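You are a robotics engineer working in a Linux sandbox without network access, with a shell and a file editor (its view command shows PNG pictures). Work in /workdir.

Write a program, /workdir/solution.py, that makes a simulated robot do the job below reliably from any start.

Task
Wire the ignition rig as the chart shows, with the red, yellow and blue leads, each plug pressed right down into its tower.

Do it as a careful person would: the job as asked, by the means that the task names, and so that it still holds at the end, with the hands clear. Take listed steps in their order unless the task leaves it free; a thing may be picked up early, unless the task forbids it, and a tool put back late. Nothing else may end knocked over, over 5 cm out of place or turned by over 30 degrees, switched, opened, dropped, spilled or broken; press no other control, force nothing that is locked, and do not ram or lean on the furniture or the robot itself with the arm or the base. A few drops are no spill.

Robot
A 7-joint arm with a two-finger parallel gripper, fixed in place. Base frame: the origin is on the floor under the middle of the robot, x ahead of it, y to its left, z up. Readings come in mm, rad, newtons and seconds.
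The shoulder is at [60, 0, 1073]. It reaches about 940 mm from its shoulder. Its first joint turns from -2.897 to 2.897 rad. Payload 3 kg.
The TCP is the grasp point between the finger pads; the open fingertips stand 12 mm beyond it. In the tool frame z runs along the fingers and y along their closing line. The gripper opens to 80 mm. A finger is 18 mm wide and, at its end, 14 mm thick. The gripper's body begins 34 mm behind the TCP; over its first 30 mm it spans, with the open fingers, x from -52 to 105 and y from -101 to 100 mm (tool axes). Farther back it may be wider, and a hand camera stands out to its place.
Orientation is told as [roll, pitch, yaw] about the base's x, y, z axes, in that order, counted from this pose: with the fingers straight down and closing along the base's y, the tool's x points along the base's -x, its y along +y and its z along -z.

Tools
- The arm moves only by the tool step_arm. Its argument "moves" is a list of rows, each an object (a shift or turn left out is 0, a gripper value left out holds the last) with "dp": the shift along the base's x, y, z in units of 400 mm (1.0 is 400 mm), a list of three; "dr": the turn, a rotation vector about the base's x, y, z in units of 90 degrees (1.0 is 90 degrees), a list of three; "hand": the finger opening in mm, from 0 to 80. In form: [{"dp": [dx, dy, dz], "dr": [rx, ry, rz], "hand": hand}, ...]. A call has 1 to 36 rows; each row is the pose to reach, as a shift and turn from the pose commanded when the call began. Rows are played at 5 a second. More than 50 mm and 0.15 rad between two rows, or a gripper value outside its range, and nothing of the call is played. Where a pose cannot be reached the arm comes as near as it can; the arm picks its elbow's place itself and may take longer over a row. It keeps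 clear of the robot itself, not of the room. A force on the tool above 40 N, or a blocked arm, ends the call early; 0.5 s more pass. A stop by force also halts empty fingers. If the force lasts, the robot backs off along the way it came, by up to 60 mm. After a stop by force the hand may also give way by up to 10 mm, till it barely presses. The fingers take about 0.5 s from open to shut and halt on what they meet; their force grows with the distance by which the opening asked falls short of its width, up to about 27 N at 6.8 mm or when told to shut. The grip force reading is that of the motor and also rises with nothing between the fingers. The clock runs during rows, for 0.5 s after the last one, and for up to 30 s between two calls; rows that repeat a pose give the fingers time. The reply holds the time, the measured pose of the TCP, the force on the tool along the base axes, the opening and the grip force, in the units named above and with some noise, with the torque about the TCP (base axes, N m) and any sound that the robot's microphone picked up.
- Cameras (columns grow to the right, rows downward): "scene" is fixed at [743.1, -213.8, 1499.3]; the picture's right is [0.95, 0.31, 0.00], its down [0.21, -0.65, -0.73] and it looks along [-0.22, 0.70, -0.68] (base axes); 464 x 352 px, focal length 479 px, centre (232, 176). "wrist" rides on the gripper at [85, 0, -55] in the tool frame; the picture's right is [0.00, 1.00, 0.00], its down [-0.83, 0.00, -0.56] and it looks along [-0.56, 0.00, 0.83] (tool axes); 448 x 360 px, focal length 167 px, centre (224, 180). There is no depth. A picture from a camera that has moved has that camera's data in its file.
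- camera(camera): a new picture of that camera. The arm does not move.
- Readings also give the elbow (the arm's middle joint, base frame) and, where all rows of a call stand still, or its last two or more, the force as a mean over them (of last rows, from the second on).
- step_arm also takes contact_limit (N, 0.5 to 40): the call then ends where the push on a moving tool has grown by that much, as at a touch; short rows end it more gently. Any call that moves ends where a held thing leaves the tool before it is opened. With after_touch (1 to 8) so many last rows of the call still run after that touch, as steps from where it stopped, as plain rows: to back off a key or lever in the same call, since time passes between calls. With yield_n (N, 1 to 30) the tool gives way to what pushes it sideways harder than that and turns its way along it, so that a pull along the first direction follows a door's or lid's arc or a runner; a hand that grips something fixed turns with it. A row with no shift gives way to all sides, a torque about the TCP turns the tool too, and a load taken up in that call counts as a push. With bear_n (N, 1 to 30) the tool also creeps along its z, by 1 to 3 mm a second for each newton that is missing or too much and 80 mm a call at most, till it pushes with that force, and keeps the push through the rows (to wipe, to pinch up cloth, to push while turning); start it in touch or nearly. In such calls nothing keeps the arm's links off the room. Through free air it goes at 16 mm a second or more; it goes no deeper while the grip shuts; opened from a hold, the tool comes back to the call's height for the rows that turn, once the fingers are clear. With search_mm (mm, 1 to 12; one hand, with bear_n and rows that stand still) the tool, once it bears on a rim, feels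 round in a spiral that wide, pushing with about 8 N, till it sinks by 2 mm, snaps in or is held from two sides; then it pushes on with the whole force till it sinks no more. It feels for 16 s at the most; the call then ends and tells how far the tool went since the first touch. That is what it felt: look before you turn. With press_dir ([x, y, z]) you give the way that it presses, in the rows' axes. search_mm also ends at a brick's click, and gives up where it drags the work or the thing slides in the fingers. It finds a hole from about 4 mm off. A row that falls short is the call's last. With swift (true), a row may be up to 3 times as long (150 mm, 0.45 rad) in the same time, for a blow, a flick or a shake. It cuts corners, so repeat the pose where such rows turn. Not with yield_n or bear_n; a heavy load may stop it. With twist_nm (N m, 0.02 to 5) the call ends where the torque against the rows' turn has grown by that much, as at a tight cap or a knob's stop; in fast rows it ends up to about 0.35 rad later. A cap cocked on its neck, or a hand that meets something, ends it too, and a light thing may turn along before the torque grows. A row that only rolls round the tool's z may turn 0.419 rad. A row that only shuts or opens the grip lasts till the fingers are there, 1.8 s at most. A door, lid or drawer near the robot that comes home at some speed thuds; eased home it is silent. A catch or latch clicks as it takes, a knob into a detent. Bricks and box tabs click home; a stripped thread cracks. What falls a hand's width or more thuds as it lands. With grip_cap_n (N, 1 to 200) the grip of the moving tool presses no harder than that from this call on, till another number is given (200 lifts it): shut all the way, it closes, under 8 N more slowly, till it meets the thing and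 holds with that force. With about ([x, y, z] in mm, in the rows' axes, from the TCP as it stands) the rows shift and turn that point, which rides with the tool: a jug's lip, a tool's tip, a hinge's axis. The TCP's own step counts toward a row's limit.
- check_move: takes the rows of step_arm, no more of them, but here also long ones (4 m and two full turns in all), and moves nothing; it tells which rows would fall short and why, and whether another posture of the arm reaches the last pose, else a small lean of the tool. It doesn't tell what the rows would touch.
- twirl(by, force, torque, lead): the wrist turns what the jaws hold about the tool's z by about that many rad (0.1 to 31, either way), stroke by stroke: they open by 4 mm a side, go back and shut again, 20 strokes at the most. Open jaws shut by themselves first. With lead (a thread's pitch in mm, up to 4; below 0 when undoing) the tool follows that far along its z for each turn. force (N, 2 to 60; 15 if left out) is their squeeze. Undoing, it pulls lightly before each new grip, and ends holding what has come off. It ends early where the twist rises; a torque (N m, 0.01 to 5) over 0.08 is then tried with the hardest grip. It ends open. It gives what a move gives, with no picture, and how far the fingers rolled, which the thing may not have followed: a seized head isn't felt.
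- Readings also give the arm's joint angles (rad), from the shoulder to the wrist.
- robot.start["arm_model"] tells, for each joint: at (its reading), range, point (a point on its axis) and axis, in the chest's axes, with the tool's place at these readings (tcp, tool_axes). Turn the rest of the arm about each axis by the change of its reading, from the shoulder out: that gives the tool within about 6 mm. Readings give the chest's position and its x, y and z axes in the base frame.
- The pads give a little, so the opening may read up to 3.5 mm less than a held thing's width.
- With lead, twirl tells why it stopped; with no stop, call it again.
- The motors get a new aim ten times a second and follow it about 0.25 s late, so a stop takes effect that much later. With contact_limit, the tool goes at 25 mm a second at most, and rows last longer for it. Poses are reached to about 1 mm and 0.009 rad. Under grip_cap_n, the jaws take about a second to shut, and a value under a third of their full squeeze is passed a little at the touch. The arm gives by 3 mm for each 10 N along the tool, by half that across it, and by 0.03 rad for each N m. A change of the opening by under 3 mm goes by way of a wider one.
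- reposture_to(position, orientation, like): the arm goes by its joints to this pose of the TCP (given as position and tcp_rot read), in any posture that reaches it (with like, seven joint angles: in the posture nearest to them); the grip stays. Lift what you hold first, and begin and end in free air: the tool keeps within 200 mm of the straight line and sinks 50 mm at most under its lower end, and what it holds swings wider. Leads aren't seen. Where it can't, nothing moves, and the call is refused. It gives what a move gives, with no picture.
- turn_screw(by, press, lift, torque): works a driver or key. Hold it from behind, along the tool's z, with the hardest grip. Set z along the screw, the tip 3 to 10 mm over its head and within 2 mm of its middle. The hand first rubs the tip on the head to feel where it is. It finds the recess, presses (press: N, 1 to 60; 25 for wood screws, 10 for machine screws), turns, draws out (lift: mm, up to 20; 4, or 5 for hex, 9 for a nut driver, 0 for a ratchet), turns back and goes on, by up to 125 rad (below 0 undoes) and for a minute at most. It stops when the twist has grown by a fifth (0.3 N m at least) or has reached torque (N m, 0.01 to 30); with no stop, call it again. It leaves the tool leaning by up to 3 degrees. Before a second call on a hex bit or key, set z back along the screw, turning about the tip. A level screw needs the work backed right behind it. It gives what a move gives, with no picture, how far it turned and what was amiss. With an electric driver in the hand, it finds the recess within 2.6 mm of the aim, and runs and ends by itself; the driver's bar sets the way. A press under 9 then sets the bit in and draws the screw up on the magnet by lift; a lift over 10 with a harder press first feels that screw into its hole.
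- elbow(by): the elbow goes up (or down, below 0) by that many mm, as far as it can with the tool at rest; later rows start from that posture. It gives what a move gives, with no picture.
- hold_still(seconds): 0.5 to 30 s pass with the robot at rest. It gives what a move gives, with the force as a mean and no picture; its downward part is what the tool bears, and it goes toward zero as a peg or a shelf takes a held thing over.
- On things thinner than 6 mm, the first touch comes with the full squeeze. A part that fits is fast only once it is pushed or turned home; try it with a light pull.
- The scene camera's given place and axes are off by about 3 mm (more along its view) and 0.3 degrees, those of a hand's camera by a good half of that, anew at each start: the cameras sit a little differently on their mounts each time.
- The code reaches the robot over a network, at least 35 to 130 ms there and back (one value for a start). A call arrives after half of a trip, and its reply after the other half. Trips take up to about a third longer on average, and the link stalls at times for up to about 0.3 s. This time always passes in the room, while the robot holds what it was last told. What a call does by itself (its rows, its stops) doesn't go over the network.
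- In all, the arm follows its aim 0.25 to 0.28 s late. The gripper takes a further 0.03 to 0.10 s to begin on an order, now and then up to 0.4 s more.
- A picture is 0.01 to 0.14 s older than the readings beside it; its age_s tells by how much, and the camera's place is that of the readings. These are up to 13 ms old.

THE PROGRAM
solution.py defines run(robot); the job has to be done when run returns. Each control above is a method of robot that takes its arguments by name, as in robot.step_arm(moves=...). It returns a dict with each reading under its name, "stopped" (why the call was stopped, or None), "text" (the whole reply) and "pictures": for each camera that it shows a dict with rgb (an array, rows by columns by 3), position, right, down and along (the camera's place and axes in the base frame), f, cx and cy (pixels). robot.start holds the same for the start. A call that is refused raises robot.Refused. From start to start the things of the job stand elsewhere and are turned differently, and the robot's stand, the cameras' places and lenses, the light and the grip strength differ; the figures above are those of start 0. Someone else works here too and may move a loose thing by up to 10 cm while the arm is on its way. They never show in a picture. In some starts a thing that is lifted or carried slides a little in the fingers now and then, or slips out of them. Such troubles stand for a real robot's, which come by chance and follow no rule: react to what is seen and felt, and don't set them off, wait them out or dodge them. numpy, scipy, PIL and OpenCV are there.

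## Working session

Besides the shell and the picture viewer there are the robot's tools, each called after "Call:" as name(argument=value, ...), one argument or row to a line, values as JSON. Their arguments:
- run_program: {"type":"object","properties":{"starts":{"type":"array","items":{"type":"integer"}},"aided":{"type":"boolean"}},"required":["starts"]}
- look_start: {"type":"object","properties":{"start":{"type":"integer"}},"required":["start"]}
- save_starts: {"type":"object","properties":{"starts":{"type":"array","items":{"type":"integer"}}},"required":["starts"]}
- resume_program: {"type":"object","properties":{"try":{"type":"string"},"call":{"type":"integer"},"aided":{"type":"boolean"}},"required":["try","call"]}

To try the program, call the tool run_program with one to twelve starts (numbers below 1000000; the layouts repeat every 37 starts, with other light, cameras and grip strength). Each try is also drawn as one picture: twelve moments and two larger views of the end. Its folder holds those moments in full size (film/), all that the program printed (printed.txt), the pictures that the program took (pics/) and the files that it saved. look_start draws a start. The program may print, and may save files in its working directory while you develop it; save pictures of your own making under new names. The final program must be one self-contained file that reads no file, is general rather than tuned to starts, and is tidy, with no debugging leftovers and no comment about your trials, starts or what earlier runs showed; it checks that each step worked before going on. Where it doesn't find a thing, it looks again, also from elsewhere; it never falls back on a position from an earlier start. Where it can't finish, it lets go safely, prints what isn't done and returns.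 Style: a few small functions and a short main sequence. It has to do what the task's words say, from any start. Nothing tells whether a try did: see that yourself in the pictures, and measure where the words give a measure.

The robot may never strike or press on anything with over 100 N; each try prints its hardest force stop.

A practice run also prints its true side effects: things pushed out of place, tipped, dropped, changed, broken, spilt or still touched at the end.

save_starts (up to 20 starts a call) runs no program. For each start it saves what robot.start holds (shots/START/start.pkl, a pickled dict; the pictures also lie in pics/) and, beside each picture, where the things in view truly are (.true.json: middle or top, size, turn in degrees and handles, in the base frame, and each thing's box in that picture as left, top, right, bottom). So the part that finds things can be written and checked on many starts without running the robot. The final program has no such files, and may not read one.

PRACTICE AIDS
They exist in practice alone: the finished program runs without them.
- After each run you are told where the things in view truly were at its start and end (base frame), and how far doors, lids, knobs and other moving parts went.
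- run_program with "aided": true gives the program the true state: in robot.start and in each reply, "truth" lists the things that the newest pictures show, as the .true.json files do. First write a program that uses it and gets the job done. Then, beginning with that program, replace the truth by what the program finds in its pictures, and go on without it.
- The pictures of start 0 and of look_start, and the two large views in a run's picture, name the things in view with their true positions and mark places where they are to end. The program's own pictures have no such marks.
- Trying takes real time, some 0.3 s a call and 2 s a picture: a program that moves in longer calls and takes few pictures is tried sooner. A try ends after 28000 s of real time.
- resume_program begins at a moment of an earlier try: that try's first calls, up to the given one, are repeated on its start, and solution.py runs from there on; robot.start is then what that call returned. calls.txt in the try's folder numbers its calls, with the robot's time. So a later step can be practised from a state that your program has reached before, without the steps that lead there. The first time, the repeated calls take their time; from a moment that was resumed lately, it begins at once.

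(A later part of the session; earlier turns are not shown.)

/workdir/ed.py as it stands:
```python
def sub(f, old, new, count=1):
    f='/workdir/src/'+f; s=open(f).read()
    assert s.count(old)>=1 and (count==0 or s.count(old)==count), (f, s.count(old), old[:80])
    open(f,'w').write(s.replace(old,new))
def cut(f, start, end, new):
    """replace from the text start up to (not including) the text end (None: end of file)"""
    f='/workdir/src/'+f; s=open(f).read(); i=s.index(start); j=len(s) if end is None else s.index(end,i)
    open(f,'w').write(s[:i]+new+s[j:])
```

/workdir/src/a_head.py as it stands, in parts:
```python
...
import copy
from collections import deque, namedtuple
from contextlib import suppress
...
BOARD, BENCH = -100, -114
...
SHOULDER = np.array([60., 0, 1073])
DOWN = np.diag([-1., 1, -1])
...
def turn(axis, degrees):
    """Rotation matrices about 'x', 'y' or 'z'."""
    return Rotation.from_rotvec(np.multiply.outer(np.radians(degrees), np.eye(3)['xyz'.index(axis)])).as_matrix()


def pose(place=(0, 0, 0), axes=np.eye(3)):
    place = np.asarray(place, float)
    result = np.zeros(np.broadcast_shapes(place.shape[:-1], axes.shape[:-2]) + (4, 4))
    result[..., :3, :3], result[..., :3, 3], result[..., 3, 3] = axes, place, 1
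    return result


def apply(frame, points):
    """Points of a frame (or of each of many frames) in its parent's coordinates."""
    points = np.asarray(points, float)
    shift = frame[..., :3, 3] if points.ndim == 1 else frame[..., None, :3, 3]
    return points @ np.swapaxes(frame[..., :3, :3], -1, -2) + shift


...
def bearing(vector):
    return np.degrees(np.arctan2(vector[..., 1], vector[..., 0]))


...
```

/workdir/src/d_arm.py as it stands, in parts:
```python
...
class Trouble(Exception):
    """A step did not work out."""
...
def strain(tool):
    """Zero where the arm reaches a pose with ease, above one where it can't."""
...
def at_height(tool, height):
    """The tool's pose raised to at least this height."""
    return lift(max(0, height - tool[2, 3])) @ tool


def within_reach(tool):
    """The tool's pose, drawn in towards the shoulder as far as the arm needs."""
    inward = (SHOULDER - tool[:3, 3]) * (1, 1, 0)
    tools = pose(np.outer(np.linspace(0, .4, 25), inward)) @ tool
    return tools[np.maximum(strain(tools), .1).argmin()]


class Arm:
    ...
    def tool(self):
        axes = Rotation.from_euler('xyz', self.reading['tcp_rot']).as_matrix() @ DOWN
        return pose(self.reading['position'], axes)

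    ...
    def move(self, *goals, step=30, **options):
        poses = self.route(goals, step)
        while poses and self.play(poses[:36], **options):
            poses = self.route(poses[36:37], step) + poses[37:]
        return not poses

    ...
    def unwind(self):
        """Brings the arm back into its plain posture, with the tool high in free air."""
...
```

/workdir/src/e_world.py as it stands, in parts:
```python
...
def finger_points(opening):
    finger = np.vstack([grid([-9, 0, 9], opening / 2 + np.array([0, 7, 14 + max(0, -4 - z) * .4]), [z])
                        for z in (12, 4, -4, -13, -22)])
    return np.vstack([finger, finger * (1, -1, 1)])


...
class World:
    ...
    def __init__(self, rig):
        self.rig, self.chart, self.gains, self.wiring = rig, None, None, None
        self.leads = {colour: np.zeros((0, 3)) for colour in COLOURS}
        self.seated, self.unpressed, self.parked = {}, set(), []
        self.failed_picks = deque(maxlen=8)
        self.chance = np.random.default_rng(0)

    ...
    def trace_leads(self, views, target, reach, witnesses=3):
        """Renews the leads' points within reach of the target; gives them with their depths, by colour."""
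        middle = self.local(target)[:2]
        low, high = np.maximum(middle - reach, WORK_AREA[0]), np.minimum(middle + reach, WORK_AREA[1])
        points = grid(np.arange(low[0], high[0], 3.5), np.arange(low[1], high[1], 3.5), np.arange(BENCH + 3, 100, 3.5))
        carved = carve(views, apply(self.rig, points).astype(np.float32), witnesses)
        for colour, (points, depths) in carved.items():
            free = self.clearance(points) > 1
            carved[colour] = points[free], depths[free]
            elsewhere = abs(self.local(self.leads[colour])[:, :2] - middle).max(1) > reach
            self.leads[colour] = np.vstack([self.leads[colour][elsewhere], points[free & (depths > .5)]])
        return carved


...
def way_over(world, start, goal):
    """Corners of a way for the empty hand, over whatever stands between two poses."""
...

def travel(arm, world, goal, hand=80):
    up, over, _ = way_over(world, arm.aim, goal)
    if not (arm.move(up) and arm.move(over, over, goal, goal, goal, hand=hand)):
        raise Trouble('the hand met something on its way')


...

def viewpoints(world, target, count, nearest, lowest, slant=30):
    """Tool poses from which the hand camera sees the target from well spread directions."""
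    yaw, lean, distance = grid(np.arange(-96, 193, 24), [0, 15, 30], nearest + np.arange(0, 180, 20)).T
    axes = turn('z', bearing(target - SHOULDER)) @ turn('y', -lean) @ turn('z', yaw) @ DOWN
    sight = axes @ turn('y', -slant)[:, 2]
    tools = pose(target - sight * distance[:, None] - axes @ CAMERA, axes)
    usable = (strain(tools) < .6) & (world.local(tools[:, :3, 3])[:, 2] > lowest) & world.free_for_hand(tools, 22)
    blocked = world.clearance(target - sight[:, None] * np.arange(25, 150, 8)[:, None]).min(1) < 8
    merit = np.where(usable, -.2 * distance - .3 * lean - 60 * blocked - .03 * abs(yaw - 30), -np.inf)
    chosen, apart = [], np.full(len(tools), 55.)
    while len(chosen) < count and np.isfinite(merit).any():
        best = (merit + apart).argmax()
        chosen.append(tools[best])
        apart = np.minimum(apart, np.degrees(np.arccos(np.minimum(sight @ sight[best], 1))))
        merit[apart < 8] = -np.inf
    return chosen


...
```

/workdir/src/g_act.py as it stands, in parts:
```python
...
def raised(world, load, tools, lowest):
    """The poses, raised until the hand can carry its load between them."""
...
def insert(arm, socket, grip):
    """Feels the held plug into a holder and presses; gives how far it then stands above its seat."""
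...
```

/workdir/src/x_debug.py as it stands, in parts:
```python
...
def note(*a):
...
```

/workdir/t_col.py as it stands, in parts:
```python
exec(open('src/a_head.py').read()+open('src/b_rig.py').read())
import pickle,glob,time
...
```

```bash
cd /workdir; cat src/b_rig.py src/c_plug.py
```

```text
def shifted(picture, shift):
    """The picture with the hand camera's place corrected by a shift along the tool's axes."""
    return dict(picture, position=picture['position'] + picture['tool'][:3, :3] @ shift)


def socket_contrast(picture, shade, guesses):
    """How well the sockets' bright rims show where guesses (x, y, z, yaw) put them."""
    points = np.array([[ring(r, 12) + (x, 0, 0) for r in (2.6, 5, 7.4)] for x in TOWERS.values()])
    column, row, _ = project(picture, apply(rig_frames(guesses), points.reshape(-1, 3)))
    hole, rim, tower = np.moveaxis(sample(shade, column, row, np.nan).reshape(-1, *points.shape[:3]), 2, 0)
    return np.nan_to_num(np.clip(rim - hole, -.2, .6) + np.clip(rim - tower, -.2, .3)).mean((1, 2))


def best_of(guesses, score):
    return guesses[np.concatenate([score(part) for part in np.array_split(guesses, len(guesses) // 4000 + 1)]).argmax()]


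def around(guess, *spans):
    return guess + grid(*[np.linspace(-half, half, count) for half, count in spans])


def rig_closer(pictures, guess):
    """A better (x, y, z, yaw) of the rig from its colours in several pictures."""
    for spans in (((36, 13), (36, 13), (0, 1), (12, 9)), ((6, 5), (6, 5), (0, 1), (2, 5))):
        guess = best_of(around(guess, *spans), lambda g: sum(rig_likeness(p, g) for p in pictures))
    return guess


def rig_exactly(pictures, guess):
    """The rig's (x, y, z, yaw), the hand camera's shift on its mount and the sockets' contrast."""
    shades = [np.where(hand_mask(p), np.nan, np.log(p['rgb'][..., 1:].mean(-1) + 8)) for p in pictures]

    def contrast(guesses, shift=np.zeros(3)):
        return np.mean([socket_contrast(shifted(p, shift), s, guesses) for p, s in zip(pictures, shades)], 0)

    def fit_from(shift):
        found = np.r_[best_of(around(guess, (14, 15), (14, 15), (9, 7), (4.8, 9)), lambda g: contrast(g, shift)), shift]
        for size in (1.5, .5):
            simplex = np.vstack([found, found + size * np.eye(7)])
            found = minimize(lambda x: .001 * x[4:] @ x[4:] - contrast(x[None, :4], x[4:])[0], found,
                             method='Nelder-Mead', options=dict(initial_simplex=simplex, xatol=.03)).x
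        return found[:4], found[4:], contrast(found[None, :4], found[4:])[0]

    return max(map(fit_from, np.vstack([(0, 0, 0), ring(3, 6)])), key=lambda fit: fit[2])


def chart_frames(rig, guesses):
    """Frames on the middle of the chart's lower edge, y up its face, for guesses (x, y, yaw)."""
    place = np.stack([guesses[..., 0], guesses[..., 1], np.full(guesses.shape[:-1], BENCH)], -1)
    return rig @ pose(place, turn('z', guesses[..., 2]) @ turn('x', CHART_SLOPE))


def find_chart(pictures, rig):
    """The chart's (x, y, yaw) in the rig's frame: its white margin against what surrounds it."""
    def margin(inset):
        return np.vstack([grid(np.linspace(-190, 190, 12), [inset], [0]),
                          grid([inset - 210, 210 - inset], np.linspace(20, 220, 6), [0])])

    def contrast(guesses, inset):
        total = 0
        for picture in pictures:
            white = cv2.dilate(np.log(picture['rgb'].min(-1) + 8.), np.ones((3, 3)))
            white[hand_mask(picture)] = np.nan
            inner, outer = (sample(white, *project(picture, apply(chart_frames(rig, guesses), margin(d)))[:2], np.nan)
                            for d in (inset, -inset))
            total = total + np.nansum(np.clip(inner - outer, -.6, .6), 1)
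        return total

    guess = best_of(grid(np.arange(-300, 301, 15), np.arange(60, 300, 12), np.arange(-36, 37, 4)),
                    lambda g: contrast(g, 16))
    return best_of(guess + grid(np.arange(-18, 19, 3), np.arange(-15, 16, 3), np.arange(-5, 6)),
                   lambda g: contrast(g, 6))


def hand_mask(picture):
    """Pixels of a hand camera's picture that the hand itself covers."""
    mask = np.zeros(picture['rgb'].shape[:2], np.uint8)
    if 'tool' in picture:
        inner = picture['opening'] / 2
        parts = [grid([-18, 18], [-101, 101], [-36, -44])]
        for side in (-1, 1):
            parts += [grid([-10, 10], [inner - .5, inner + 14], [-9, 13]) * (1, side, 1),
                      np.vstack([grid([-10, 10], [inner + 2, inner + 15], [-8]),
                                 grid([-12, 12], [inner + 5, inner + 29], [-36])]) * (1, side, 1)]
        for part in parts:
            corners = np.stack(project(picture, apply(picture['tool'], part))[:2], 1)
            cv2.fillConvexPoly(mask, cv2.convexHull(np.round(corners).astype(np.int32)), 1)
        mask[int(project(picture, apply(picture['tool'], (18, 0, -34)))[1]):] = 1
    return mask > 0


# ---------------------------------------------------------------- finding the leads

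COLOURS = ('red', 'yellow', 'blue')
BOOT_LENGTH, PIN_LENGTH, OUTLET_HEIGHT = 34, 14, 26
# Cylinders of a plug: (middle, axis, half length, radius).
BOOT = ((0, 0, 17), 2, 17, 8)
OUTLET = ((8.5, 0, OUTLET_HEIGHT), 0, 8.5, 5)
CABLE_END = ((20, 0, OUTLET_HEIGHT), 0, 6, 3)
PIN = ((0, 0, -7), 2, 7, 4)
PLUG_POINTS = np.vstack([ring(8, 12, 0), ring(8, 12, BOOT_LENGTH), ring(2.5, 4, -PIN_LENGTH)])


def outline_gap(points, solid):
    """Horizontal distance from points (rig frame) to a solid's outline, below zero within it."""
    x, y, length, width, corner, _ = solid
    a, b = abs(points[..., 0] - x) - length + corner, abs(points[..., 1] - y) - width + corner
    return np.hypot(np.maximum(a, 0), np.maximum(b, 0)) + np.minimum(np.maximum(a, b), 0) - corner


def solid_gap(points, solid):
    """Distance from points (rig frame) to a solid, below zero within it."""
    side, above = outline_gap(points, solid), points[..., 2] - solid[5]
    return np.hypot(np.maximum(side, 0), np.maximum(above, 0)) + np.minimum(np.maximum(side, above), 0)


def relief():
    """Height of the solids over a 1 mm raster from (-400, -250) to (400, 100) of the rig's frame."""
    cells = grid(np.arange(-400, 401), np.arange(-250, 101))
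    return np.max([np.where(outline_gap(cells, s) < .5, s[5], BENCH) for s in SOLIDS], 0).reshape(801, 351)


RELIEF = relief()


def pixel_rays(picture, column, row):
    x, y = (column + .5 - picture['cx']) / picture['f'], (row + .5 - picture['cy']) / picture['f']
    rays = picture['along'] + x[..., None] * picture['right'] + y[..., None] * picture['down']
    return rays / np.linalg.norm(rays, axis=-1, keepdims=True)


def ground_seen(picture, rig):
    """For each pixel, the height (rig frame) at which its ray meets the rig, the board or the bench.

    Towards the chart it is lower than the bench.
    """
    height, width = picture['rgb'].shape[:2]
    row, column = np.mgrid[.5:height:2, .5:width:2]
    rays, eye = pixel_rays(picture, column, row) @ rig[:3, :3], apply(np.linalg.inv(rig), picture['position'])
    slope = rays[..., :2] / np.minimum(rays[..., 2:], -.01)
    ground = np.where(eye[1] + slope[..., 1] * (BENCH - eye[2]) < 130, BENCH, BENCH - 1).astype(np.float32)
    for z in np.arange(BENCH + 2, min(1, eye[2]), 2):
        cell = np.clip(eye[:2] + slope * (z - eye[2]) + (400.5, 250.5), 0, (800, 350)).astype(int)
        ground[RELIEF[cell[..., 0], cell[..., 1]] >= z] = z
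    return cv2.resize(ground, (width, height), interpolation=cv2.INTER_NEAREST)


def white_balance(pictures, rig):
    """Gains that take out the colour cast, judged by the wood of the board."""
    wood = np.vstack([p['rgb'][(ground_seen(p, rig) == BOARD) & ~hand_mask(p) & (p['rgb'].max(-1) < 250)]
                      for p in pictures]) + 1.
    return np.array([1.18, 1, .71]) / np.median(wood / wood[:, 1:2], 0)


def square(size):
    return np.ones((size, size), np.uint8)


def lead_masks(rgb, gains, plain):
    """For each colour of lead, how much of each pixel it covers; before a plain ground, less colour will do."""
    smooth = cv2.GaussianBlur(rgb.astype(np.float32), (0, 0), .6)
    r, g, b = np.moveaxis(smooth * gains.astype(np.float32), -1, 0)
    yellowness = np.log((g + 3) / (b + 3)) - .8 * np.log((r + 3) / (g + 3))
    around = cv2.blur(cv2.morphologyEx(yellowness, cv2.MORPH_OPEN, square(41)), (15, 15))
    yellow = (yellowness > np.maximum(.43, around + .2)) & (r > .85 * g) & (r < 1.5 * g) & (g > 1.35 * b + 8)
    glare = (smooth[..., 1] > 246) & (smooth[..., 2] < 225) & (cv2.dilate(yellow.astype(np.uint8), square(11)) > 0)
    masks = {}
    for colour, core, level in (('red', r + 6 > np.where(plain, 1.75, 2.2) * (g + 6), r - 1.9 * g),
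                                ('yellow', yellow | glare, np.where(glare, 40, 1.8 * g - .67 * r - 1.65 * b)),
                                ('blue', b + 6 > np.where(plain, 1.4, 1.68) * (r + 6), b - 1.55 * r)):
        core = cv2.morphologyEx(core.astype(np.uint8), cv2.MORPH_OPEN, square(2), anchor=(0, 0))
        core = np.roll(core, (1, 1), (0, 1))
        high = np.maximum(cv2.dilate(level, square(5)), 5)
        low = np.minimum(cv2.erode(level, square(5)), -.3 * high)
        share = np.clip(((level - low) / (high - low) - .5) * 1.5 + .5, 0, 1)
        masks[colour] = np.maximum(share * cv2.dilate(core, square(5)), cv2.erode(core, square(3)))
    return masks


class View:
    """A picture with its leads marked, and with what hides things in it."""

    def __init__(self, picture, rig, gains):
        self.picture, self.rig = picture, rig
        ground = ground_seen(picture, rig)
        plain = (ground >= BENCH) & (cv2.dilate(ground, square(9)) <= BOARD)
        self.cover = lead_masks(picture['rgb'], gains, plain)
        self.ground = cv2.dilate(ground, square(3)) + rig[2, 3]
        self.ground[hand_mask(picture)] = np.inf
        self.inside, self.screened = {}, {}
        for colour, cover in self.cover.items():
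            mask = cv2.resize(cover, None, fx=3, fy=3) > .5
            inward, outward = (cv2.distanceTransform(m.astype(np.uint8), cv2.DIST_L2, 5) for m in (mask, ~mask))
            self.inside[colour] = np.where(mask, inward - .5, .5 - np.minimum(outward, 999))[1::3, 1::3] / 3
            others = np.max([c for name, c in self.cover.items() if name != colour], 0)
            self.screened[colour] = (cv2.dilate(others, square(3)) > .5) & (cover < .5)

    def depth_within(self, points, colours):
        """How far (mm) within each colour's outline the points appear; nan where they are hidden."""
        column, row, depth = project(self.picture, points)
        height, width = self.ground.shape
        i, j = np.clip(row + .5, 0, height - 1).astype(int), np.clip(column + .5, 0, width - 1).astype(int)
        seen = (i > 0) & (j > 0) & (i < height - 1) & (j < width - 1) & (points[..., 2] > self.ground[i, j])
        scale = np.linalg.norm(points - self.picture['position'], axis=-1)
        scale = depth * np.sqrt(depth / scale) / self.picture['f']
        return np.array([np.where(seen & ~self.screened[c][i, j], self.inside[c][i, j] * scale, np.nan)
                         for c in colours], np.float32)


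def carve(views, points, witnesses):
    """By colour, the points within a lead's outline in all views that show them, and how deep within."""
    least = np.full((len(COLOURS), len(points)), np.inf, np.float32)
    count = np.zeros(least.shape, int)
    for view in views:
        within = view.depth_within(points, COLOURS)
        least, count = np.fmin(least, within), count + np.isfinite(within)
        keep = (least > -1).any(0)
        points, least, count = points[keep], least[:, keep], count[:, keep]
    keep = (least > -1) & (count >= witnesses)
    return {colour: (points[k], depth[k]) for colour, k, depth in zip(COLOURS, keep, least)}


def cylinder_cover(eye, rays, cylinder, blur):
    """How far rays from the eye (plug frame) are covered by one of the plug's cylinders."""
    middle, axis, half, radius = cylinder
    offset = np.asarray(middle) - eye
    depth = rays @ offset
    sine = np.sqrt(np.maximum(1 - rays[:, axis] ** 2, 1e-6))
    along = abs(offset[axis] - depth * rays[:, axis]) / sine
    across = np.sqrt(np.maximum(offset @ offset - depth ** 2 - along ** 2, 0))
    cos, sin = ring(1, 24)[:7, :2].T[..., None]
    gap = ((along - half * sine) * cos + across * sin - radius * np.sqrt(1 - (sine * cos) ** 2)).max(0)
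    return .5 - .5 * np.tanh(gap / blur)


class Silhouettes:
    """The pixels around a plug in some views, to be matched by the plug's shape."""

    def __init__(self, views, colour, middle):
        self.parts, self.to_rig = [], np.linalg.inv(views[0].rig)
        for view in views:
            picture = view.picture
            column, row, depth = project(picture, middle)
            size = depth / picture['f']
            stride = 2 if size < .75 else 1
            rows, columns = np.mgrid[0:view.ground.shape[0]:stride, 0:view.ground.shape[1]:stride]
            near = (abs(rows - row) < 60 / size) & (abs(columns - column) < 60 / size)
            rows, columns = rows[near], columns[near]
            rays, offset = pixel_rays(picture, columns, rows), middle - picture['position']
            keep = ((np.linalg.norm(np.cross(rays, offset), axis=1) < 32) & (view.ground[rows, columns] < middle[2])
                    & ~view.screened[colour][rows, columns])
            if keep.sum() > 50:
                seen, weight = view.cover[colour][rows, columns][keep], min(size * stride, 1.5) / 20
                self.parts.append((picture['position'], rays[keep], seen, size, weight))

    def drawn(self, plug):
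        inverse = np.linalg.inv(plug)
        for place, rays, _, size, _ in self.parts:
            eye, rays = apply(inverse, place), rays @ plug[:3, :3]
            cover = np.max([cylinder_cover(eye, rays, c, .9 * size) for c in (BOOT, OUTLET, CABLE_END)], 0)
            yield cover * (1 - cylinder_cover(eye, rays, PIN, .9 * size)) if eye[2] < 0 else cover

    def misfit(self, plug):
        """Colour that the shape leaves over counts less than colour that it lacks: it may be cable."""
        wrong = [weight * (drawn - seen) * np.where(drawn > seen, 1, .7)
                 for drawn, (_, _, seen, _, weight) in zip(self.drawn(plug), self.parts)]
        points = apply(self.to_rig @ plug, PLUG_POINTS)
        sunk = np.minimum(np.minimum(solid_gap(points, BOARD_SOLID), points[:, 2] - BENCH), 0)
        return np.concatenate(wrong + [.5 * sunk])

    def cost(self, plug):
        return (self.misfit(plug) ** 2).sum()

    def overlaps(self, plug):
        """Per view, the share of the shape that shows the plug's colour (nan if little of it is seen)."""
        return np.array([(drawn * seen).sum() / (drawn ** 2).sum() if drawn.sum() * weight ** 2 > .2 else np.nan
                         for drawn, (_, _, seen, _, weight) in zip(self.drawn(plug), self.parts)])

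    def agreement(self, plug):
        overlaps = self.overlaps(plug)
        return np.nanmean(np.minimum(overlaps, 1)) if np.isfinite(overlaps).any() else 0

    def fit(self, plug, stiffness=.002, rounds=15):
        """The plug's pose that matches best near the given one."""
        def moved(x):
            return plug @ pose((0, 0, 17)) @ pose(x[:3], Rotation.from_rotvec(x[3:] / 20).as_matrix()) @ pose((0, 0, -17))

        return moved(least_squares(lambda x: np.r_[self.misfit(moved(x)), stiffness * x], np.zeros(6),
                                   max_nfev=rounds, diff_step=1e-3, x_scale=2, ftol=3e-3).x)


def boot_guesses(views, colour, places):
    """A few distinct poses of a boot, its middle at one of the places, that fit into the colour's outlines."""
    k = np.arange(120) + .5
    axes = turn('z', k * 137.508) @ turn('y', np.degrees(np.arccos(1 - k / 120)))
    boots = (pose(places)[:, None] @ pose(axes=axes) @ pose((0, 0, -17))).reshape(-1, 4, 4)
    points = apply(boots, [(0, 0, z) for z in (6, 13, 21, 28)])
    lack = np.array([np.clip(7.5 - view.depth_within(points, [colour])[0], 0, 7) for view in views])
    guesses = []
    for boot in boots[np.argsort(np.nan_to_num(lack, nan=1.5).sum((0, 2)))[:400]]:
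        if len(guesses) < 3 and all(abs(boot[:3, 2] @ g[:3, 2]) < .87 for g in guesses):
            guesses.append(boot)
    return guesses


def middle_of(plug):
    return apply(plug, (0, 0, BOOT_LENGTH / 2))


def fit_plug(pixels, boots):
    """The best fit near any of the boots, trying either end as the top and the outlet all round."""
    spins = pose(axes=turn('z', np.arange(0, 360, 24)))
    flip = pose((0, 0, BOOT_LENGTH), turn('x', 180))
    for rounds in (6, 15):
        groups = [boot @ end @ spins for boot in boots for end in (np.eye(4), flip)]
        starts = sorted((min(group, key=pixels.cost) for group in groups), key=pixels.cost)[:3]
        boots = [min((pixels.fit(start, rounds=rounds) for start in starts), key=pixels.cost)]
    return boots[0]


def find_plugs(views, colour, points, depths, count):
    """Up to count plugs among the carved points of a lead: its thick places that match a plug's shape."""
    points, depths = points[depths > 3.5], depths[depths > 3.5]
    found = []
    for _ in range(count + 2):
        if len(found) == count or depths.max(initial=0) < 4.5:
            break
        distance = np.linalg.norm(points - points[depths.argmax()], axis=1)
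        near = np.flatnonzero(distance < 20)
        places = points[near[np.argsort(-depths[near])[:30]]]
        pixels = Silhouettes(views, colour, places.mean(0))
        places = (places[:, None] + grid([-1, 1], [-1, 1], [0])).reshape(-1, 3)
        plug = fit_plug(pixels, boot_guesses(views, colour, places))
        note('cand', colour, plug, pixels.overlaps(plug).round(2), depths.max().round(1))  #DBG
        if pixels.agreement(plug) > .85:
            found.append(plug)
        keep = (distance > 12) & (np.linalg.norm(points - middle_of(plug), axis=1) > 22)
        points, depths = points[keep], depths[keep]
    return found
```

```bash
cd /workdir; cat sm.sh lg.sh ed.py; cat pv.py; cat t_jobs.py; cat lib.py | head -60; ./sm.sh 016 2 47
```

```text
#!/bin/bash
# very compact view: plans, troubles, clears
for s in "${@:2}"; do ./lg.sh $1 $s | awk '/===/ || /TROUBLE/ || / plan / || / clear / || /thumb.*False/ || /!.*(reach|left|passed)/ || / touch / || /wiggle.*True/' | sed -e 's/ tcp \[[^]]*\]//' -e 's/None//' -e 's/block /b/' -e 's/ end \[[^]]*\]//' -e 's/TROUBLE the /!! /' -e 's/picklean/pl/' -e 's/outlet/o/' -e 's/ plan//' -e 's/out of reach, approached as far as the arm can: row [0-9]* (row [0-9]*://' -e 's/(1 is at the shoulder)//' -e 's/yellow/Y/; s/red/R/; s/blue/B/; s/cost //; s/from //' | cut -c1-120; done
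#!/bin/bash
# compact view of a run's log
for s in "${@:2}"; do echo "=== $s"; grep -v -e ' cand ' -e ' pre ' -e ' joints ' -e ' unwound' -e ' inspect' -e ' touch \[.*\] \[' -e ' check ' runs/$1_start$s/log.txt | sed -e 's/ \[[01]\.[0-9 .na]*\]$//' -e 's/it sank and bears again, or is held from two sides/sank/' -e 's/  */ /g' -e 's/\. / /g' -e 's/\.\]/]/g' -e 's/distributor /d/g' -e 's/tester /t/g' | grep -v '! in row [0-9]*: limit \[\]' | cut -c1-190; done
def sub(f, old, new, count=1):
    f='/workdir/src/'+f; s=open(f).read()
    assert s.count(old)>=1 and (count==0 or s.count(old)==count), (f, s.count(old), old[:80])
    open(f,'w').write(s.replace(old,new))
def cut(f, start, end, new):
    """replace from the text start up to (not including) the text end (None: end of file)"""
    f='/workdir/src/'+f; s=open(f).read(); i=s.index(start); j=len(s) if end is None else s.index(end,i)
    open(f,'w').write(s[:i]+new+s[j:])
# usage: pv.py RUN S:call S:call ...  -> wrist pictures at or just before those calls
from t_hold import *
ims=[]
for a in sys.argv[2:]:
    s,n=a.split(':'); P=pics_by_call(f'runs/{sys.argv[1]}_start{s}'); k=max(c for c in P if c<=int(n))
    im=np.array(Image.open(P[k]).convert('RGB')); cv2.putText(im,f'{s}:{k}',(5,350),0,.6,(0,255,0),2); ims.append(im)
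G(ims,3,'v/a.png')
from dbg import *
import sys,time
run=sys.argv[1]
for s in sys.argv[2:]:
    s,_,n=s.partition(':')
    done=set()
    for k,d,tr in kept(f'runs/{run}_start{s}','state'):
        c=d['colour']
        if (n and k!=int(n)) or (not n and c in done): continue
        done.add(c); W=world_of(d['world']); t=time.time()
        print(s,k,c,[(W.local(middle_of(p)).round().tolist(),round(np.degrees(np.arccos(p[2,2])))) for p in d['loose']])
        P=[(next(plans(W,j),None),j) for j in jobs(W,c,WIRING[c],d['loose'],28)]
        for p,j in sorted(P,key=lambda p:p[0].cost if p[0] else 999)[:3]: print('    ',describe(W,p) if p else ('none',j.holder))
        print('     ',len(P),'jobs',round(time.time()-t),'s')
import glob
_src=''.join(open(f).read() for f in sorted(glob.glob('/workdir/src/[a-h]_*.py')))
exec(compile(_src,'all','exec'))
note=lambda *a:None
keep=lambda *a:None
_s=open('/workdir/src/x_debug.py').read(); exec(_s[_s.index('def describe'):_s.index('def finish')])
=== 2
43 R ->dcentre 7.8 [-234 44 -69] spin -180 lean 15 pl 16 o 90 turn 271
95 R ->coil 1.0 [-214 12 -66] spin 0 lean 0 pl 5 o 60 turn 46
145 Y ->b-75 9.0 [-124 -160 -76] spin -180 lean 15 pl 30 o -90 turn -4
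199 Y ->t1 6.0 [ 174 -148 -77] spin -166 lean 15 pl 28 o -110 turn -76
250 Y t1->d1 1.0 [82 0 16] spin 0 lean 15 pl 13 o -140 turn -31
307 clear Y (-75, -87, -65) held 32 off -> (11, -151, -65) over -6 tilt 5->5 lean 0->0 turn 30
314 !! lead is not between the fingers
357 clear Y (-75, -88, -65) held 38 off -> (-5, -147, -66) over -8 tilt 6->9 lean 25->15 turn -10
364 !! lead is not between the fingers
407 clear Y (-75, -87, -65) held 29 off -> (-5, -150, -65) over 87 tilt 6->1 lean 25->21 turn 35
414 !! lead is not between the fingers
457 clear Y (-74, -87, -65) held 35 off -> (-6, -164, -66) over 68 tilt 5->1 lean 20->15 turn 93
464 !! lead is not between the fingers
507 clear Y (-74, -87, -65) held 42 off -> (11, -151, -65) over -24 tilt 5->5 lean 15->15 turn 9
558 clear Y (68, -196, -81) held 14 off -> (-2, -136, -61) over -38 tilt 161->60 lean 56->45 turn 72
610 clear Y (-59, -236, -84) held 14 off -> (80, -134, -65) over -39 tilt 169->75 lean 52->45 turn 54
665 Y d1->b214 HANG 48.2 [-47 0 17] spin 0 lean 15 pl 14 o -150 turn -7
732 Y ->b214 HANG 44.5 [216 12 -64] spin 0 lean 15 pl 14 o 170 turn -16
786 Y ->d1 3.1 [ 342 -200 -75] spin 0 lean 0 pl 42 o 50 turn -13
837 Y d1->b214 HANG 52.1 [-47 0 16] spin 0 lean 0 pl 3 o -20 turn -71
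891 Y ->b-75 HANG 37.8 [215 13 -65] spin 0 lean 15 pl 15 o -100 turn 263
948 B ->b214 9.9 [215 86 -78] spin -13 lean 15 pl 32 o 150 turn 28
1002 B ->d2 4.5 [148 -70 -75] spin 10 lean 15 pl 43 o 30 turn -221
1054 B ->t2 2.7 [217 9 -66] spin 0 lean 15 pl 16 o 110 turn 76
1106 Y ->b214 HANG 46.0 [-73 -89 -65] spin -180 lean 15 pl 18 o 10 turn 99
1167 clear Y (380, -126, -106) held 33 off -> (123, -149, -67) over -34 tilt 89->23 lean 20->47 turn -83
1212 Y ->d1 28.1 [ 110 -158 -92] spin 75 lean 90 pl 1 o 170 turn 250
1225 !! lead caught on something or slipped out
1261 Y ->b75 29.7 [ 24 -209 -77] spin 10 lean 30 pl 38 o 120 turn -78
1315 Y ->b75 17.8 [ 4 -169 -79] spin 2 lean 30 pl 33 o 130 turn -78
1320 ! [' joint 6 at its end ; short by 5.0 mm and 0.0 rad)'] [ 0 0 -1]
1320 touch [ -0.3 -0.7 -19.6]
1322 !! fingers met something beside the lead
1359 Y ->b75 23.1 [ 4 -169 -79] spin 32 lean 30 pl 21 o 90 turn -112
1413 Y ->b75 13.2 [ 0 -164 -76] spin 3 lean 15 pl 39 o 110 turn -81
1431 ! [' joint 6, 7 at its end ; short by 21.0 mm and 0.017 rad)'] [-0 -0 -0]
1432 ! [' joint 6, 7 at its end ; short by 25.0 mm and 0.035 rad)'] [-0 0 0]
1433 ! [' joint 6, 7 at its end ; short by 12.0 mm and 0.017 rad)'] [ 1 1 -0]
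1434 ! [' joint 6, 7 at its end ; short by 11.0 mm and 0.105 rad)']
1436 ! [' joint 6, 7 at its end ; short by 12.0 mm and 0.017 rad)'] [-0 -0 0]
1437 ! [' joint 6, 7 at its end ; short by 29.0 mm and 0.087 rad)']
1439 ! [' joint 6, 7 at its end ; short by 9.0 mm and 0.017 rad)'] [ 1 0 -0]
1443 ! [' joint 5, 6 at its end ; short by 6.0 mm and 0.105 rad)'] [ 0 -0 1]
1446 ! [' joint 5, 6 at its end ; short by 6.0 mm and 0.052 rad)'] [-0 -0 1]
1449 ! [' joint 5, 6 at its end ; short by 23.0 mm and 0.07 rad)'] [-0 0 0]
1452 ! [' joint 5, 6 at its end ; short by 5.0 mm and 0.052 rad)']
1455 ! [' joint 5, 6 at its end ; short by 2.0 mm and 0.122 rad)'] [ 1 1 -1]
1457 ! [' joint 5, 6 at its end ; short by 9.0 mm and 0.017 rad)'] [-1 0 -0]
1458 ! [' joint 5, 6 at its end ; short by 3.0 mm and 0.052 rad)'] [-0 -1 0]
1460 ! [' joint 5, 6 at its end ; short by 10.0 mm and 0.017 rad)'] [-0 -0 -0]
1461 ! [' joint 5, 6 at its end ; short by 10.0 mm and 0.087 rad)'] [ 1 0 -0]
1464 ! [' joint 5, 6 at its end ; short by 11.0 mm and 0.105 rad)'] [-0 0 0]
1467 ! [' joint 6, 7 at its end ; short by 4.0 mm and 0.122 rad)'] [ 0 -1 1]
1470 ! [' joint 6, 7 at its end ; short by 2.0 mm and 0.122 rad)'] [-1 0 1]
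1481 clear Y (61, -105, -58) held 62 off -> (161, -149, -64) over 186 tilt 37->7 lean 40->0 turn -68
1488 !! lead is not between the fingers
1525 Y ->b75 5.9 [ 61 -104 -59] spin 0 lean 0 pl 39 o 110 turn -23
1580 Y ->b75 6.5 [ 61 -103 -59] spin 0 lean 0 pl 38 o 110 turn -21
1634 B d2->d2 2.4 [15 1 17] spin 0 lean 15 pl 16 o 40 turn 27
1684 Y ->b75 5.5 [ 61 -102 -59] spin 0 lean 15 pl 38 o 110 turn -27
1738 B d2->d2 2.5 [14 0 17] spin -180 lean 15 pl 11 o -40 turn -45
1743 touch [ 1 -2 -3.9]
1745 !! fingers met something beside the lead
1763 thumb dcentre False -4.1 [-0 0 0]
1767 thumb t2 False -4.1 [ 0 0 -0]
1771 thumb coil False -4.4 [ 1 -0 1]
1775 thumb d2 False -4.9 [ 0 1 -0]
1798 R ->b-214 5.7 [-133 -24 16] spin 0 lean 15 pl 16 o 40 turn -23
1807 !! plug did not come with the fingers
1831 R ->b-214 7.6 [-133 -24 16] spin -180 lean 30 pl 31 o 30 turn -34
1873 R ->b-75 13.8 [-38 -29 16] spin 0 lean 0 pl 0 o 60 turn -33
1878 touch [ -1.6 0.4 -21.7]
1880 !! fingers met something beside the lead
1905 R ->b-75 15.5 [-38 -29 16] spin -45 lean 30 pl 29 o 90 turn -3
1910 touch [ 1 1.2 -6.5]
1912 !! fingers met something beside the lead
=== 47
43 R ->b-214 4.6 [-229 102 -86] spin 0 lean 30 pl 34 o 60 turn -44
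84 R ->b-214 HANG 38.1 [-214 12 -65] spin 0 lean 30 pl 26 o -150 turn 149
129 R ->dcentre 0.2 [-262 -57 -69] spin 0 lean 15 pl 15 o 100 turn 50
179 R ->coil 1.1 [-214 12 -65] spin -180 lean 15 pl 11 o 60 turn 219
237 clear Y (100, -158, -79) held 10 off -> (-2, -162, -63) over -44 tilt 122->45 lean 35->47 turn 15
298 clear Y (-229, -142, -88) held 10 off -> (159, -146, -58) over -51 tilt 100->15 lean 40->45 turn -142
375 clear Y (80, -282, -111) held 34 off -> (11, -149, -64) over -32 tilt 0->5 lean 20->15 turn -27
426 clear Y (-36, -260, -106) held 40 off -> (21, -162, -83) over -23 tilt 88->72 lean 0->33 turn -4
477 clear Y (-25, -167, -91) held 27 off -> (219, -156, -79) over -41 tilt 87->64 lean 15->21 turn 42
528 clear Y (83, -265, -106) held 34 off -> (154, -162, -78) over -24 tilt 89->59 lean 25->21 turn -12
626 clear Y (-232, 95, -87) held 53 off -> (-260, -74, -64) over -11 tilt 0->5 lean 20->15 turn 34
671 Y ->t1 46.0 [-261 -17 -88] spin 74 lean 60 pl 45 o 100 turn -10
729 Y t1->d1 17.0 [82 1 16] spin 0 lean 15 pl 14 o -140 turn 122
786 clear Y (7, -182, -92) held 27 off -> (18, -158, -67) over -30 tilt 91->26 lean 20->47 turn -9
846 clear Y (1, -182, -91) held 30 off -> (16, -152, -67) over -38 tilt 93->23 lean 40->33 turn 23
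893 Y ->t1 51.1 [ 79 -187 -88] spin -84 lean 60 pl 15 o 50 turn -177
914 thumb t1 False -4.7 [ 0 -1 0]
957 clear Y (41, -77, -71) held 30 off -> (9, -165, -42) over 38 tilt 147->61 lean 42->45 turn 6
1017 clear Y (17, -108, -87) held 32 off -> (12, -156, -67) over -28 tilt 75->23 lean 20->33 turn 16
1071 Y d1->b214 HANG 50.4 [-48 1 16] spin 0 lean 0 pl 3 o -180 turn -38
1125 B ->b296 31.9 [235 106 -88] spin 0 lean 45 pl 38 o -140 turn -36
1130 touch [ -4.9 1.8 -13.7]
1132 !! fingers met something beside the lead
1168 B ->b296 41.0 [237 107 -87] spin 0 lean 45 pl 35 o -140 turn -32
1173 touch [ 1.9 0.1 -4.8]
1175 !! fingers met something beside the lead
1212 B ->b296 47.0 [236 107 -87] spin -180 lean 45 pl 35 o -130 turn -22
1217 touch [ -0.7 -1.5 -39 ]
1219 !! fingers met something beside the lead
1262 clear B (156, 115, -90) held 73 off -> (188, -63, -66) over 60 tilt 44->22 lean 20->15 turn 3
1307 B ->b296 42.1 [302 -84 -89] spin 89 lean 60 pl 17 o 150 turn 8
1322 !! plug did not go in
1365 clear B (188, 92, -100) held 63 off -> (75, -142, -74) over 76 tilt 72->46 lean 15->21 turn 55
1410 B ->d2 34.1 [ 171 -165 -92] spin -83 lean 60 pl 30 o -140 turn 15
1431 ! in row 4: the force on the tool passed its limit at 40 N (the readings are after the stop) ['heard: snap']
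1469 B d2->b214 HANG 52.3 [14 1 17] spin 0 lean 0 pl 2 o -140 turn 6
1524 B ->d2 10.4 [ 102 -151 -76] spin 30 lean 30 pl 24 o 110 turn 52
1575 B ->t2 0.9 [217 13 -65] spin 0 lean 15 pl 12 o 120 turn -93
1625 Y ->b214 14.1 [ 138 -129 -81] spin -164 lean 30 pl 25 o 140 turn -103
1684 clear Y (249, -131, -88) held 29 off -> (122, -155, -58) over -35 tilt 75->33 lean 0->47 turn -62
1728 Y ->d1 8.2 [ 156 -111 -71] spin 0 lean 0 pl 25 o 170 turn 95
1739 !! lead caught on something or slipped out
1775 Y ->b214 4.6 [212 15 -60] spin 0 lean 30 pl 19 o 130 turn -1
1828 Y ->b214 HANG 46.1 [214 13 -64] spin 15 lean 30 pl 23 o 140 turn 10
1882 Y ->b75 53.9 [ 223 -170 -88] spin -92 lean 60 pl 16 o 50 turn -122
1935 Y ->d1 8.1 [ 76 -89 -65] spin 0 lean 15 pl 19 o 170 turn 63
1946 !! lead caught on something or slipped out
```

```bash
cd /workdir; cp -r src src_old4; cat > /tmp/e1.py <<'EOF'
import sys; sys.path.insert(0,'/workdir')
from ed import *
sub('a_head.py','from collections import deque, namedtuple','from collections import Counter, deque, namedtuple')
sub('e_world.py','''        self.failed_picks = deque(maxlen=8)
''','''        self.failed_picks, self.tries = deque(maxlen=8), Counter()
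''')
sub('e_world.py','np.arange(BENCH + 3, 100, 3.5))','np.arange(BENCH + 3, 150, 3.5))')
cut('e_world.py','def travel(arm, world, goal','def viewpoints','''def rise(arm, world, top):
    """Takes the hand straight up by feel; if it hooks a cable, it is first drawn out from under it."""
    start = arm.aim
    for aside in (0, 0, 0), (-110, 0, 0), (0, 110, 0), (0, -110, 0), (110, 0, 0):
        shift = pose(start[:3, :3] @ aside * (1, 1, 0))
        way = [start]
        if any(aside):
            note('UNHOOK', aside)  #DBG
            way += raised(world, finger_points(arm.reading['gripper_width']), [start, shift @ start], start[2, 3])
        if strain(np.array(way)).max() > 1:
            continue
        if arm.move(*way[1:], within_reach(shift @ top) if any(aside) else top, step=15, contact_limit=7):
            return
        arm.move(*[tool for tool in way[:0:-1] if tool[2, 3] < arm.aim[2, 3] + 5], start, step=15, contact_limit=7)
    raise Trouble('the hand is caught in a cable')


def travel(arm, world, goal, hand=80):
    up, over, _ = way_over(world, arm.aim, goal)
    if not (arm.move(up) and arm.move(over, over, goal, goal, goal, hand=hand)):
        raise Trouble('the hand met something on its way')


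def withdraw(arm, world):
    """Takes the open hand high up before the rig, and unwinds the arm there if it has drifted."""
    place = apply(world.rig, (0, -130, 240))
    if arm.aim[2, 3] < place[2] - 80:
        rise(arm, world, within_reach(at_height(arm.aim, place[2] - 60)))
    travel(arm, world, within_reach(pose(place, turn('z', bearing(place - SHOULDER) + 30) @ DOWN)))
    note('joints', np.round(arm.reading['joint angles'], 1))  #DBG
    if np.abs(arm.reading['joint angles'])[[2, 4]].max() > .5:
        arm.unwind()
        note('unwound', np.round(arm.reading['joint angles'], 1))  #DBG


''')
EOF
python3 /tmp/e1.py; grep -h joints runs/016_start{2,47,28,23}/log.txt | awk '{$1="";print}' | tr -d '[]' | awk '{print $4, $6}' | sort | uniq -c | sort -k1nr | head -30; grep -n -E '^(10[5-9][0-9]|16[3-9][0-9]|17[0-7][0-9]) ' runs/016_start2/log.txt | grep -v cand | cut -c1-200 | head -70
```

```text
      8 0.4 0.1
      5 -0.1 -0.
      5 0.5 0.1
      5 0.6 -0.1
      5 0.7 -0.1
      5 0.8 -0.1
      4 0.3 -0.
      4 0.4 -0.
      4 0.5 -0.1
      3 -0.1 0.
      3 -0.2 0.
      3 0.1 -0.
      3 0.8 0.3
      2 -0. -0.
      2 -2. 0.6
      2 0.2 -0.
      2 0.5 -0.
      2 0.7 0.2
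      2 0.9 -0.1
      2 1. 0.4
      2 1.1 0.7
      2 2.1 -0.5
      2 2.2 -0.4
      2 2.3 -0.3
      1 -0. 0.
      1 -0.2 -0.
      1 -0.3 -2.6
      1 -0.4 -0.1
      1 -0.5 0.
      1 -0.5 0.1
283:1053 close blue at [220.  12. -73.] out 34 axis -57 err [ 0.6 -0.8 -0.4] yaw+2 tilt 6/6 [1.01 0.99 0.97 0.98 0.97 0.97 0.98]
284:1054 plan blue None->tester 2 end [85. 39.] cost 2.7 from [217.   9. -66.] tcp [ 0.  0. 22.] spin 0 lean 15 picklean 16 outlet 110 turn 76
285:1057 pre blue at [220.  12. -73.] out 34 axis -57 err [ 0.6  0.2 -0.4] yaw+13 tilt 6/5 0.93
286:1060 shut 15.5 [ 0.5  0.9 -0.2]
287:1064 hold blue at [121.   3.  32.] out 110 axis -166 err [-0.8  1.1 -1.2] yaw+18 tilt 0/3 14.9
288:1065    ! in row 7: limit [] [0. 0. 2.]
289:1065 touch [-0.4 -0.2 12.2] [0. 0. 2.]
290:1066    ! in row 6: it sank and bears again, or is held from two sides ['heard: snap'] [ 0. -1.  2.]
291:1066 search [ 1.6  0.6 -1.1] [ 0. -1.  2.]
292:1070 joints [ 0.2 -0.3  0.5  2.3  0.1  1.1 -0.6]
293:1082 inspect red at [-17.   5.   9.] out 97 axis 65 err [ 0.5 -0.5 -0.7] yaw+1 tilt 1/1 1.0 [ 0.6  1.  -1.1]
294:1082 inspect red at [-110.    5.    9.] out 62 axis -11 err [ 0.7 -0.2 -0.4] yaw+1 tilt 2/1 0.99 [ 0.6  0.1 -0.9]
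295:1082 inspect blue at [19.  3.  9.] out 29 axis -126 err [ 1.1 -1.1 -0.2] yaw-1 tilt 3/1 0.98 [ 0.1  0.7 -0.9]
296:1082 inspect blue at [122.   5.   9.] out 94 axis -140 err [ 1.2 -0.5 -0.8] yaw+1 tilt 4/1 1.0 [ 0.7  0.1 -1.5]
299:1094 options ['b214H:45', 'b-75H:45', 'b75H:54'] 70 2
507:1633 close blue at [19.  2. 10.] out 12 axis 145 err [ 0.8 -1.  -0.3] yaw-0 tilt 1/1 [0.97 0.97 1.   1.   0.97 0.98 1.01]
508:1634 plan blue distributor 2->distributor 2 end [121.  80.] cost 2.4 from [15.  1. 17.] tcp [ 0.  0. 26.] spin 0 lean 15 picklean 16 outlet 40 turn 27
509:1637 pre blue at [19.  2. 10.] out 12 axis 145 err [ 0.8 -1.  -0.3] yaw-0 tilt 1/1 0.97
510:1640 shut 15.2 [ 0.5 -0.2 -0.7]
511:1641    !  ['heard: pop'] [ 0.  1. -1.]
512:1644 hold blue at [19.  3. 32.] out 40 axis -58 err [1.2 0.2 0.1] yaw-1 tilt 1/1 15.2
513:1645    ! in row 7: limit [] [ 0.  1. -0.]
514:1645 touch [ 0.8 -0.3 12. ] [ 0.  1. -0.]
515:1646    ! in row 6: it sank and bears again, or is held from two sides ['heard: snap'] [-1. -2.  2.]
516:1646 search [ 0.9  0.9 -0.8] [-1. -2.  2.]
517:1650 joints [ 0.5 -0.3  0.3  2.3  0.1  1.1 -0.6]
518:1662 inspect red at [-17.   6.   9.] out 97 axis 38 err [ 0.6 -0.5 -0.7] yaw-0 tilt 1/1 1.0 [ 0.7  1.1 -1.1]
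519:1662 inspect red at [-110.    5.    9.] out 65 axis 5 err [ 0.6  0.  -0.3] yaw+1 tilt 2/1 1.0 [ 0.7  0.2 -0.8]
520:1662 inspect blue at [122.   5.   9.] out 89 axis 99 err [ 0.2 -0.3 -0.7] yaw-0 tilt 0/2 0.99 [ 0.9  0.6 -1.2]
521:1662 inspect blue at [18.  4.  9.] out 41 axis -154 err [ 1.4 -1.  -0.4] yaw-2 tilt 1/1 0.98 [ 0.4  0.9 -1. ]
524:1674 options ['b75:5', 'd1:20', 't1:24', 'b75H:83', 'b214H:86'] 62 2
525:1683 close yellow at [ 61. -96. -65.] out 132 axis -137 err [ 0.4 -1.1 -1. ] yaw-2 tilt 35/38 [1.04 1.04 1.02 1.03 1.01 0.99 1.  ]
526:1684 plan yellow None->block 75 end [206. -22.] cost 5.5 from [  61. -102.  -59.] tcp [-1.  0. 26.] spin 0 lean 15 picklean 38 outlet 110 turn -27
527:1687 pre yellow at [ 61. -96. -65.] out 132 axis -137 err [ 0.4 -1.1 -1. ] yaw-2 tilt 35/38 0.95
528:1690 shut 15.4 [-0.  -0.1  0.6]
529:1694 hold yellow at [ 74. -86. -50.] out 110 axis 3 err [ 0.3 -0.8 -0.7] yaw-4 tilt 0/1 15.2
530:1695    ! in row 10: limit [] [-0.  0.  0.]
531:1695 touch [0.5 0.1 1.5] [-0.  0.  0.]
532:1696    ! in row 6: it sank and bears again, or is held from two sides [] [-2. -2.  6.]
533:1696 search [ 0.5  0.1 -1.5] [-2. -2.  6.]
534:1697    ! in row 4: limit [] [-0.  0. -0.]
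535:1698    ! in row 4: limit [] [-1.  0. -0.]
536:1698 wiggle [False, False]
537:1703 joints [-1.3  0.5  2.2  2.3 -0.4  1.2 -0.2]
538:1704 unwound [ 0.7 -0.2  0.   2.3  0.   1.1 -0.5]
539:1716 inspect red at [-17.   6.   9.] out 97 axis 18 err [ 0.7 -0.4 -0.6] yaw+0 tilt 1/1 1.0 [ 0.8  1.1 -1.1]
540:1716 inspect red at [-110.    5.    9.] out 65 axis 9 err [ 0.7  0.1 -0.4] yaw+1 tilt 2/1 1.0 [ 0.7  0.3 -0.8]
541:1716 inspect blue at [124.  -4.  10.] out -56 axis -128 err [ 0.1 -1.3 -0.5] yaw+3 tilt 3/2 0.99 [-0.9 -0.3  0.1]
542:1716 inspect blue at [20.  1. 10.] out 1 axis -37 err [ 0.7 -0.1 -0.4] yaw-1 tilt 1/2 0.98 [1.2 0.3 0.2]
543:1728 options ['d2:2'] 50 0
544:1737 close blue at [19.  1. 10.] out 5 axis -161 err [ 1.5 -1.5 -1.4] yaw+7 tilt 4/5 [0.97 0.99 0.96 1.02 0.97 0.94 0.98]
545:1738 plan blue distributor 2->distributor 2 end [166. -67.] cost 2.5 from [14.  0. 17.] tcp [ 0.  0. 22.] spin -180 lean 15 picklean 11 outlet -40 turn -45
546:1741 pre blue at [19.  1. 10.] out 5 axis -161 err [-0.5  0.5 -0.4] yaw+5 tilt 4/2 1.0
547:1743 touch [ 1.  -2.  -3.9]
548:1745 TROUBLE the fingers met something beside the lead
549:1747    !  ['heard: pop, thud'] [ 1. -0. -0.]
550:1747 joints [-0.  -0.4  0.7  2.3  0.3  1.1 -0.7]
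551:1748 unwound [ 0.7 -0.2  0.   2.3  0.   1.1 -0.5]
552:1760 inspect red at [-16. -11.   6.] out -71 axis -108 err [24.5 -7.8 -3.8] yaw-165 tilt 156/1 0.0 [ -9.   -4.3 -19.3]
553:1760 inspect red at [-120.    3.   17.] out -158 axis -76 err [25.7  6.5  7.9] yaw+140 tilt 51/2 0.62 [-2.2  1.6  5.5]
554:1760 inspect blue at [123.   2.  16.] out 59 axis 39 err [108.8 -73.1   4.3] yaw+68 tilt 147/2 0.0 [ 1.9 -0.7 -9.4]
555:1760 inspect blue at [15. -1. 25.] out -88 axis -102 err [36.2  6.2 13.3] yaw-79 tilt 164/2 0.34 [ 1.3  1.4 -0.1]
556:1763 thumb distributor centre False -4.1 [-0.  0.  0.]
557:1767 thumb tester 2 False -4.1 [ 0.  0. -0.]
558:1771 thumb coil False -4.4 [ 1. -0.  1.]
559:1775 thumb distributor 2 False -4.9 [ 0.  1. -0.]
```

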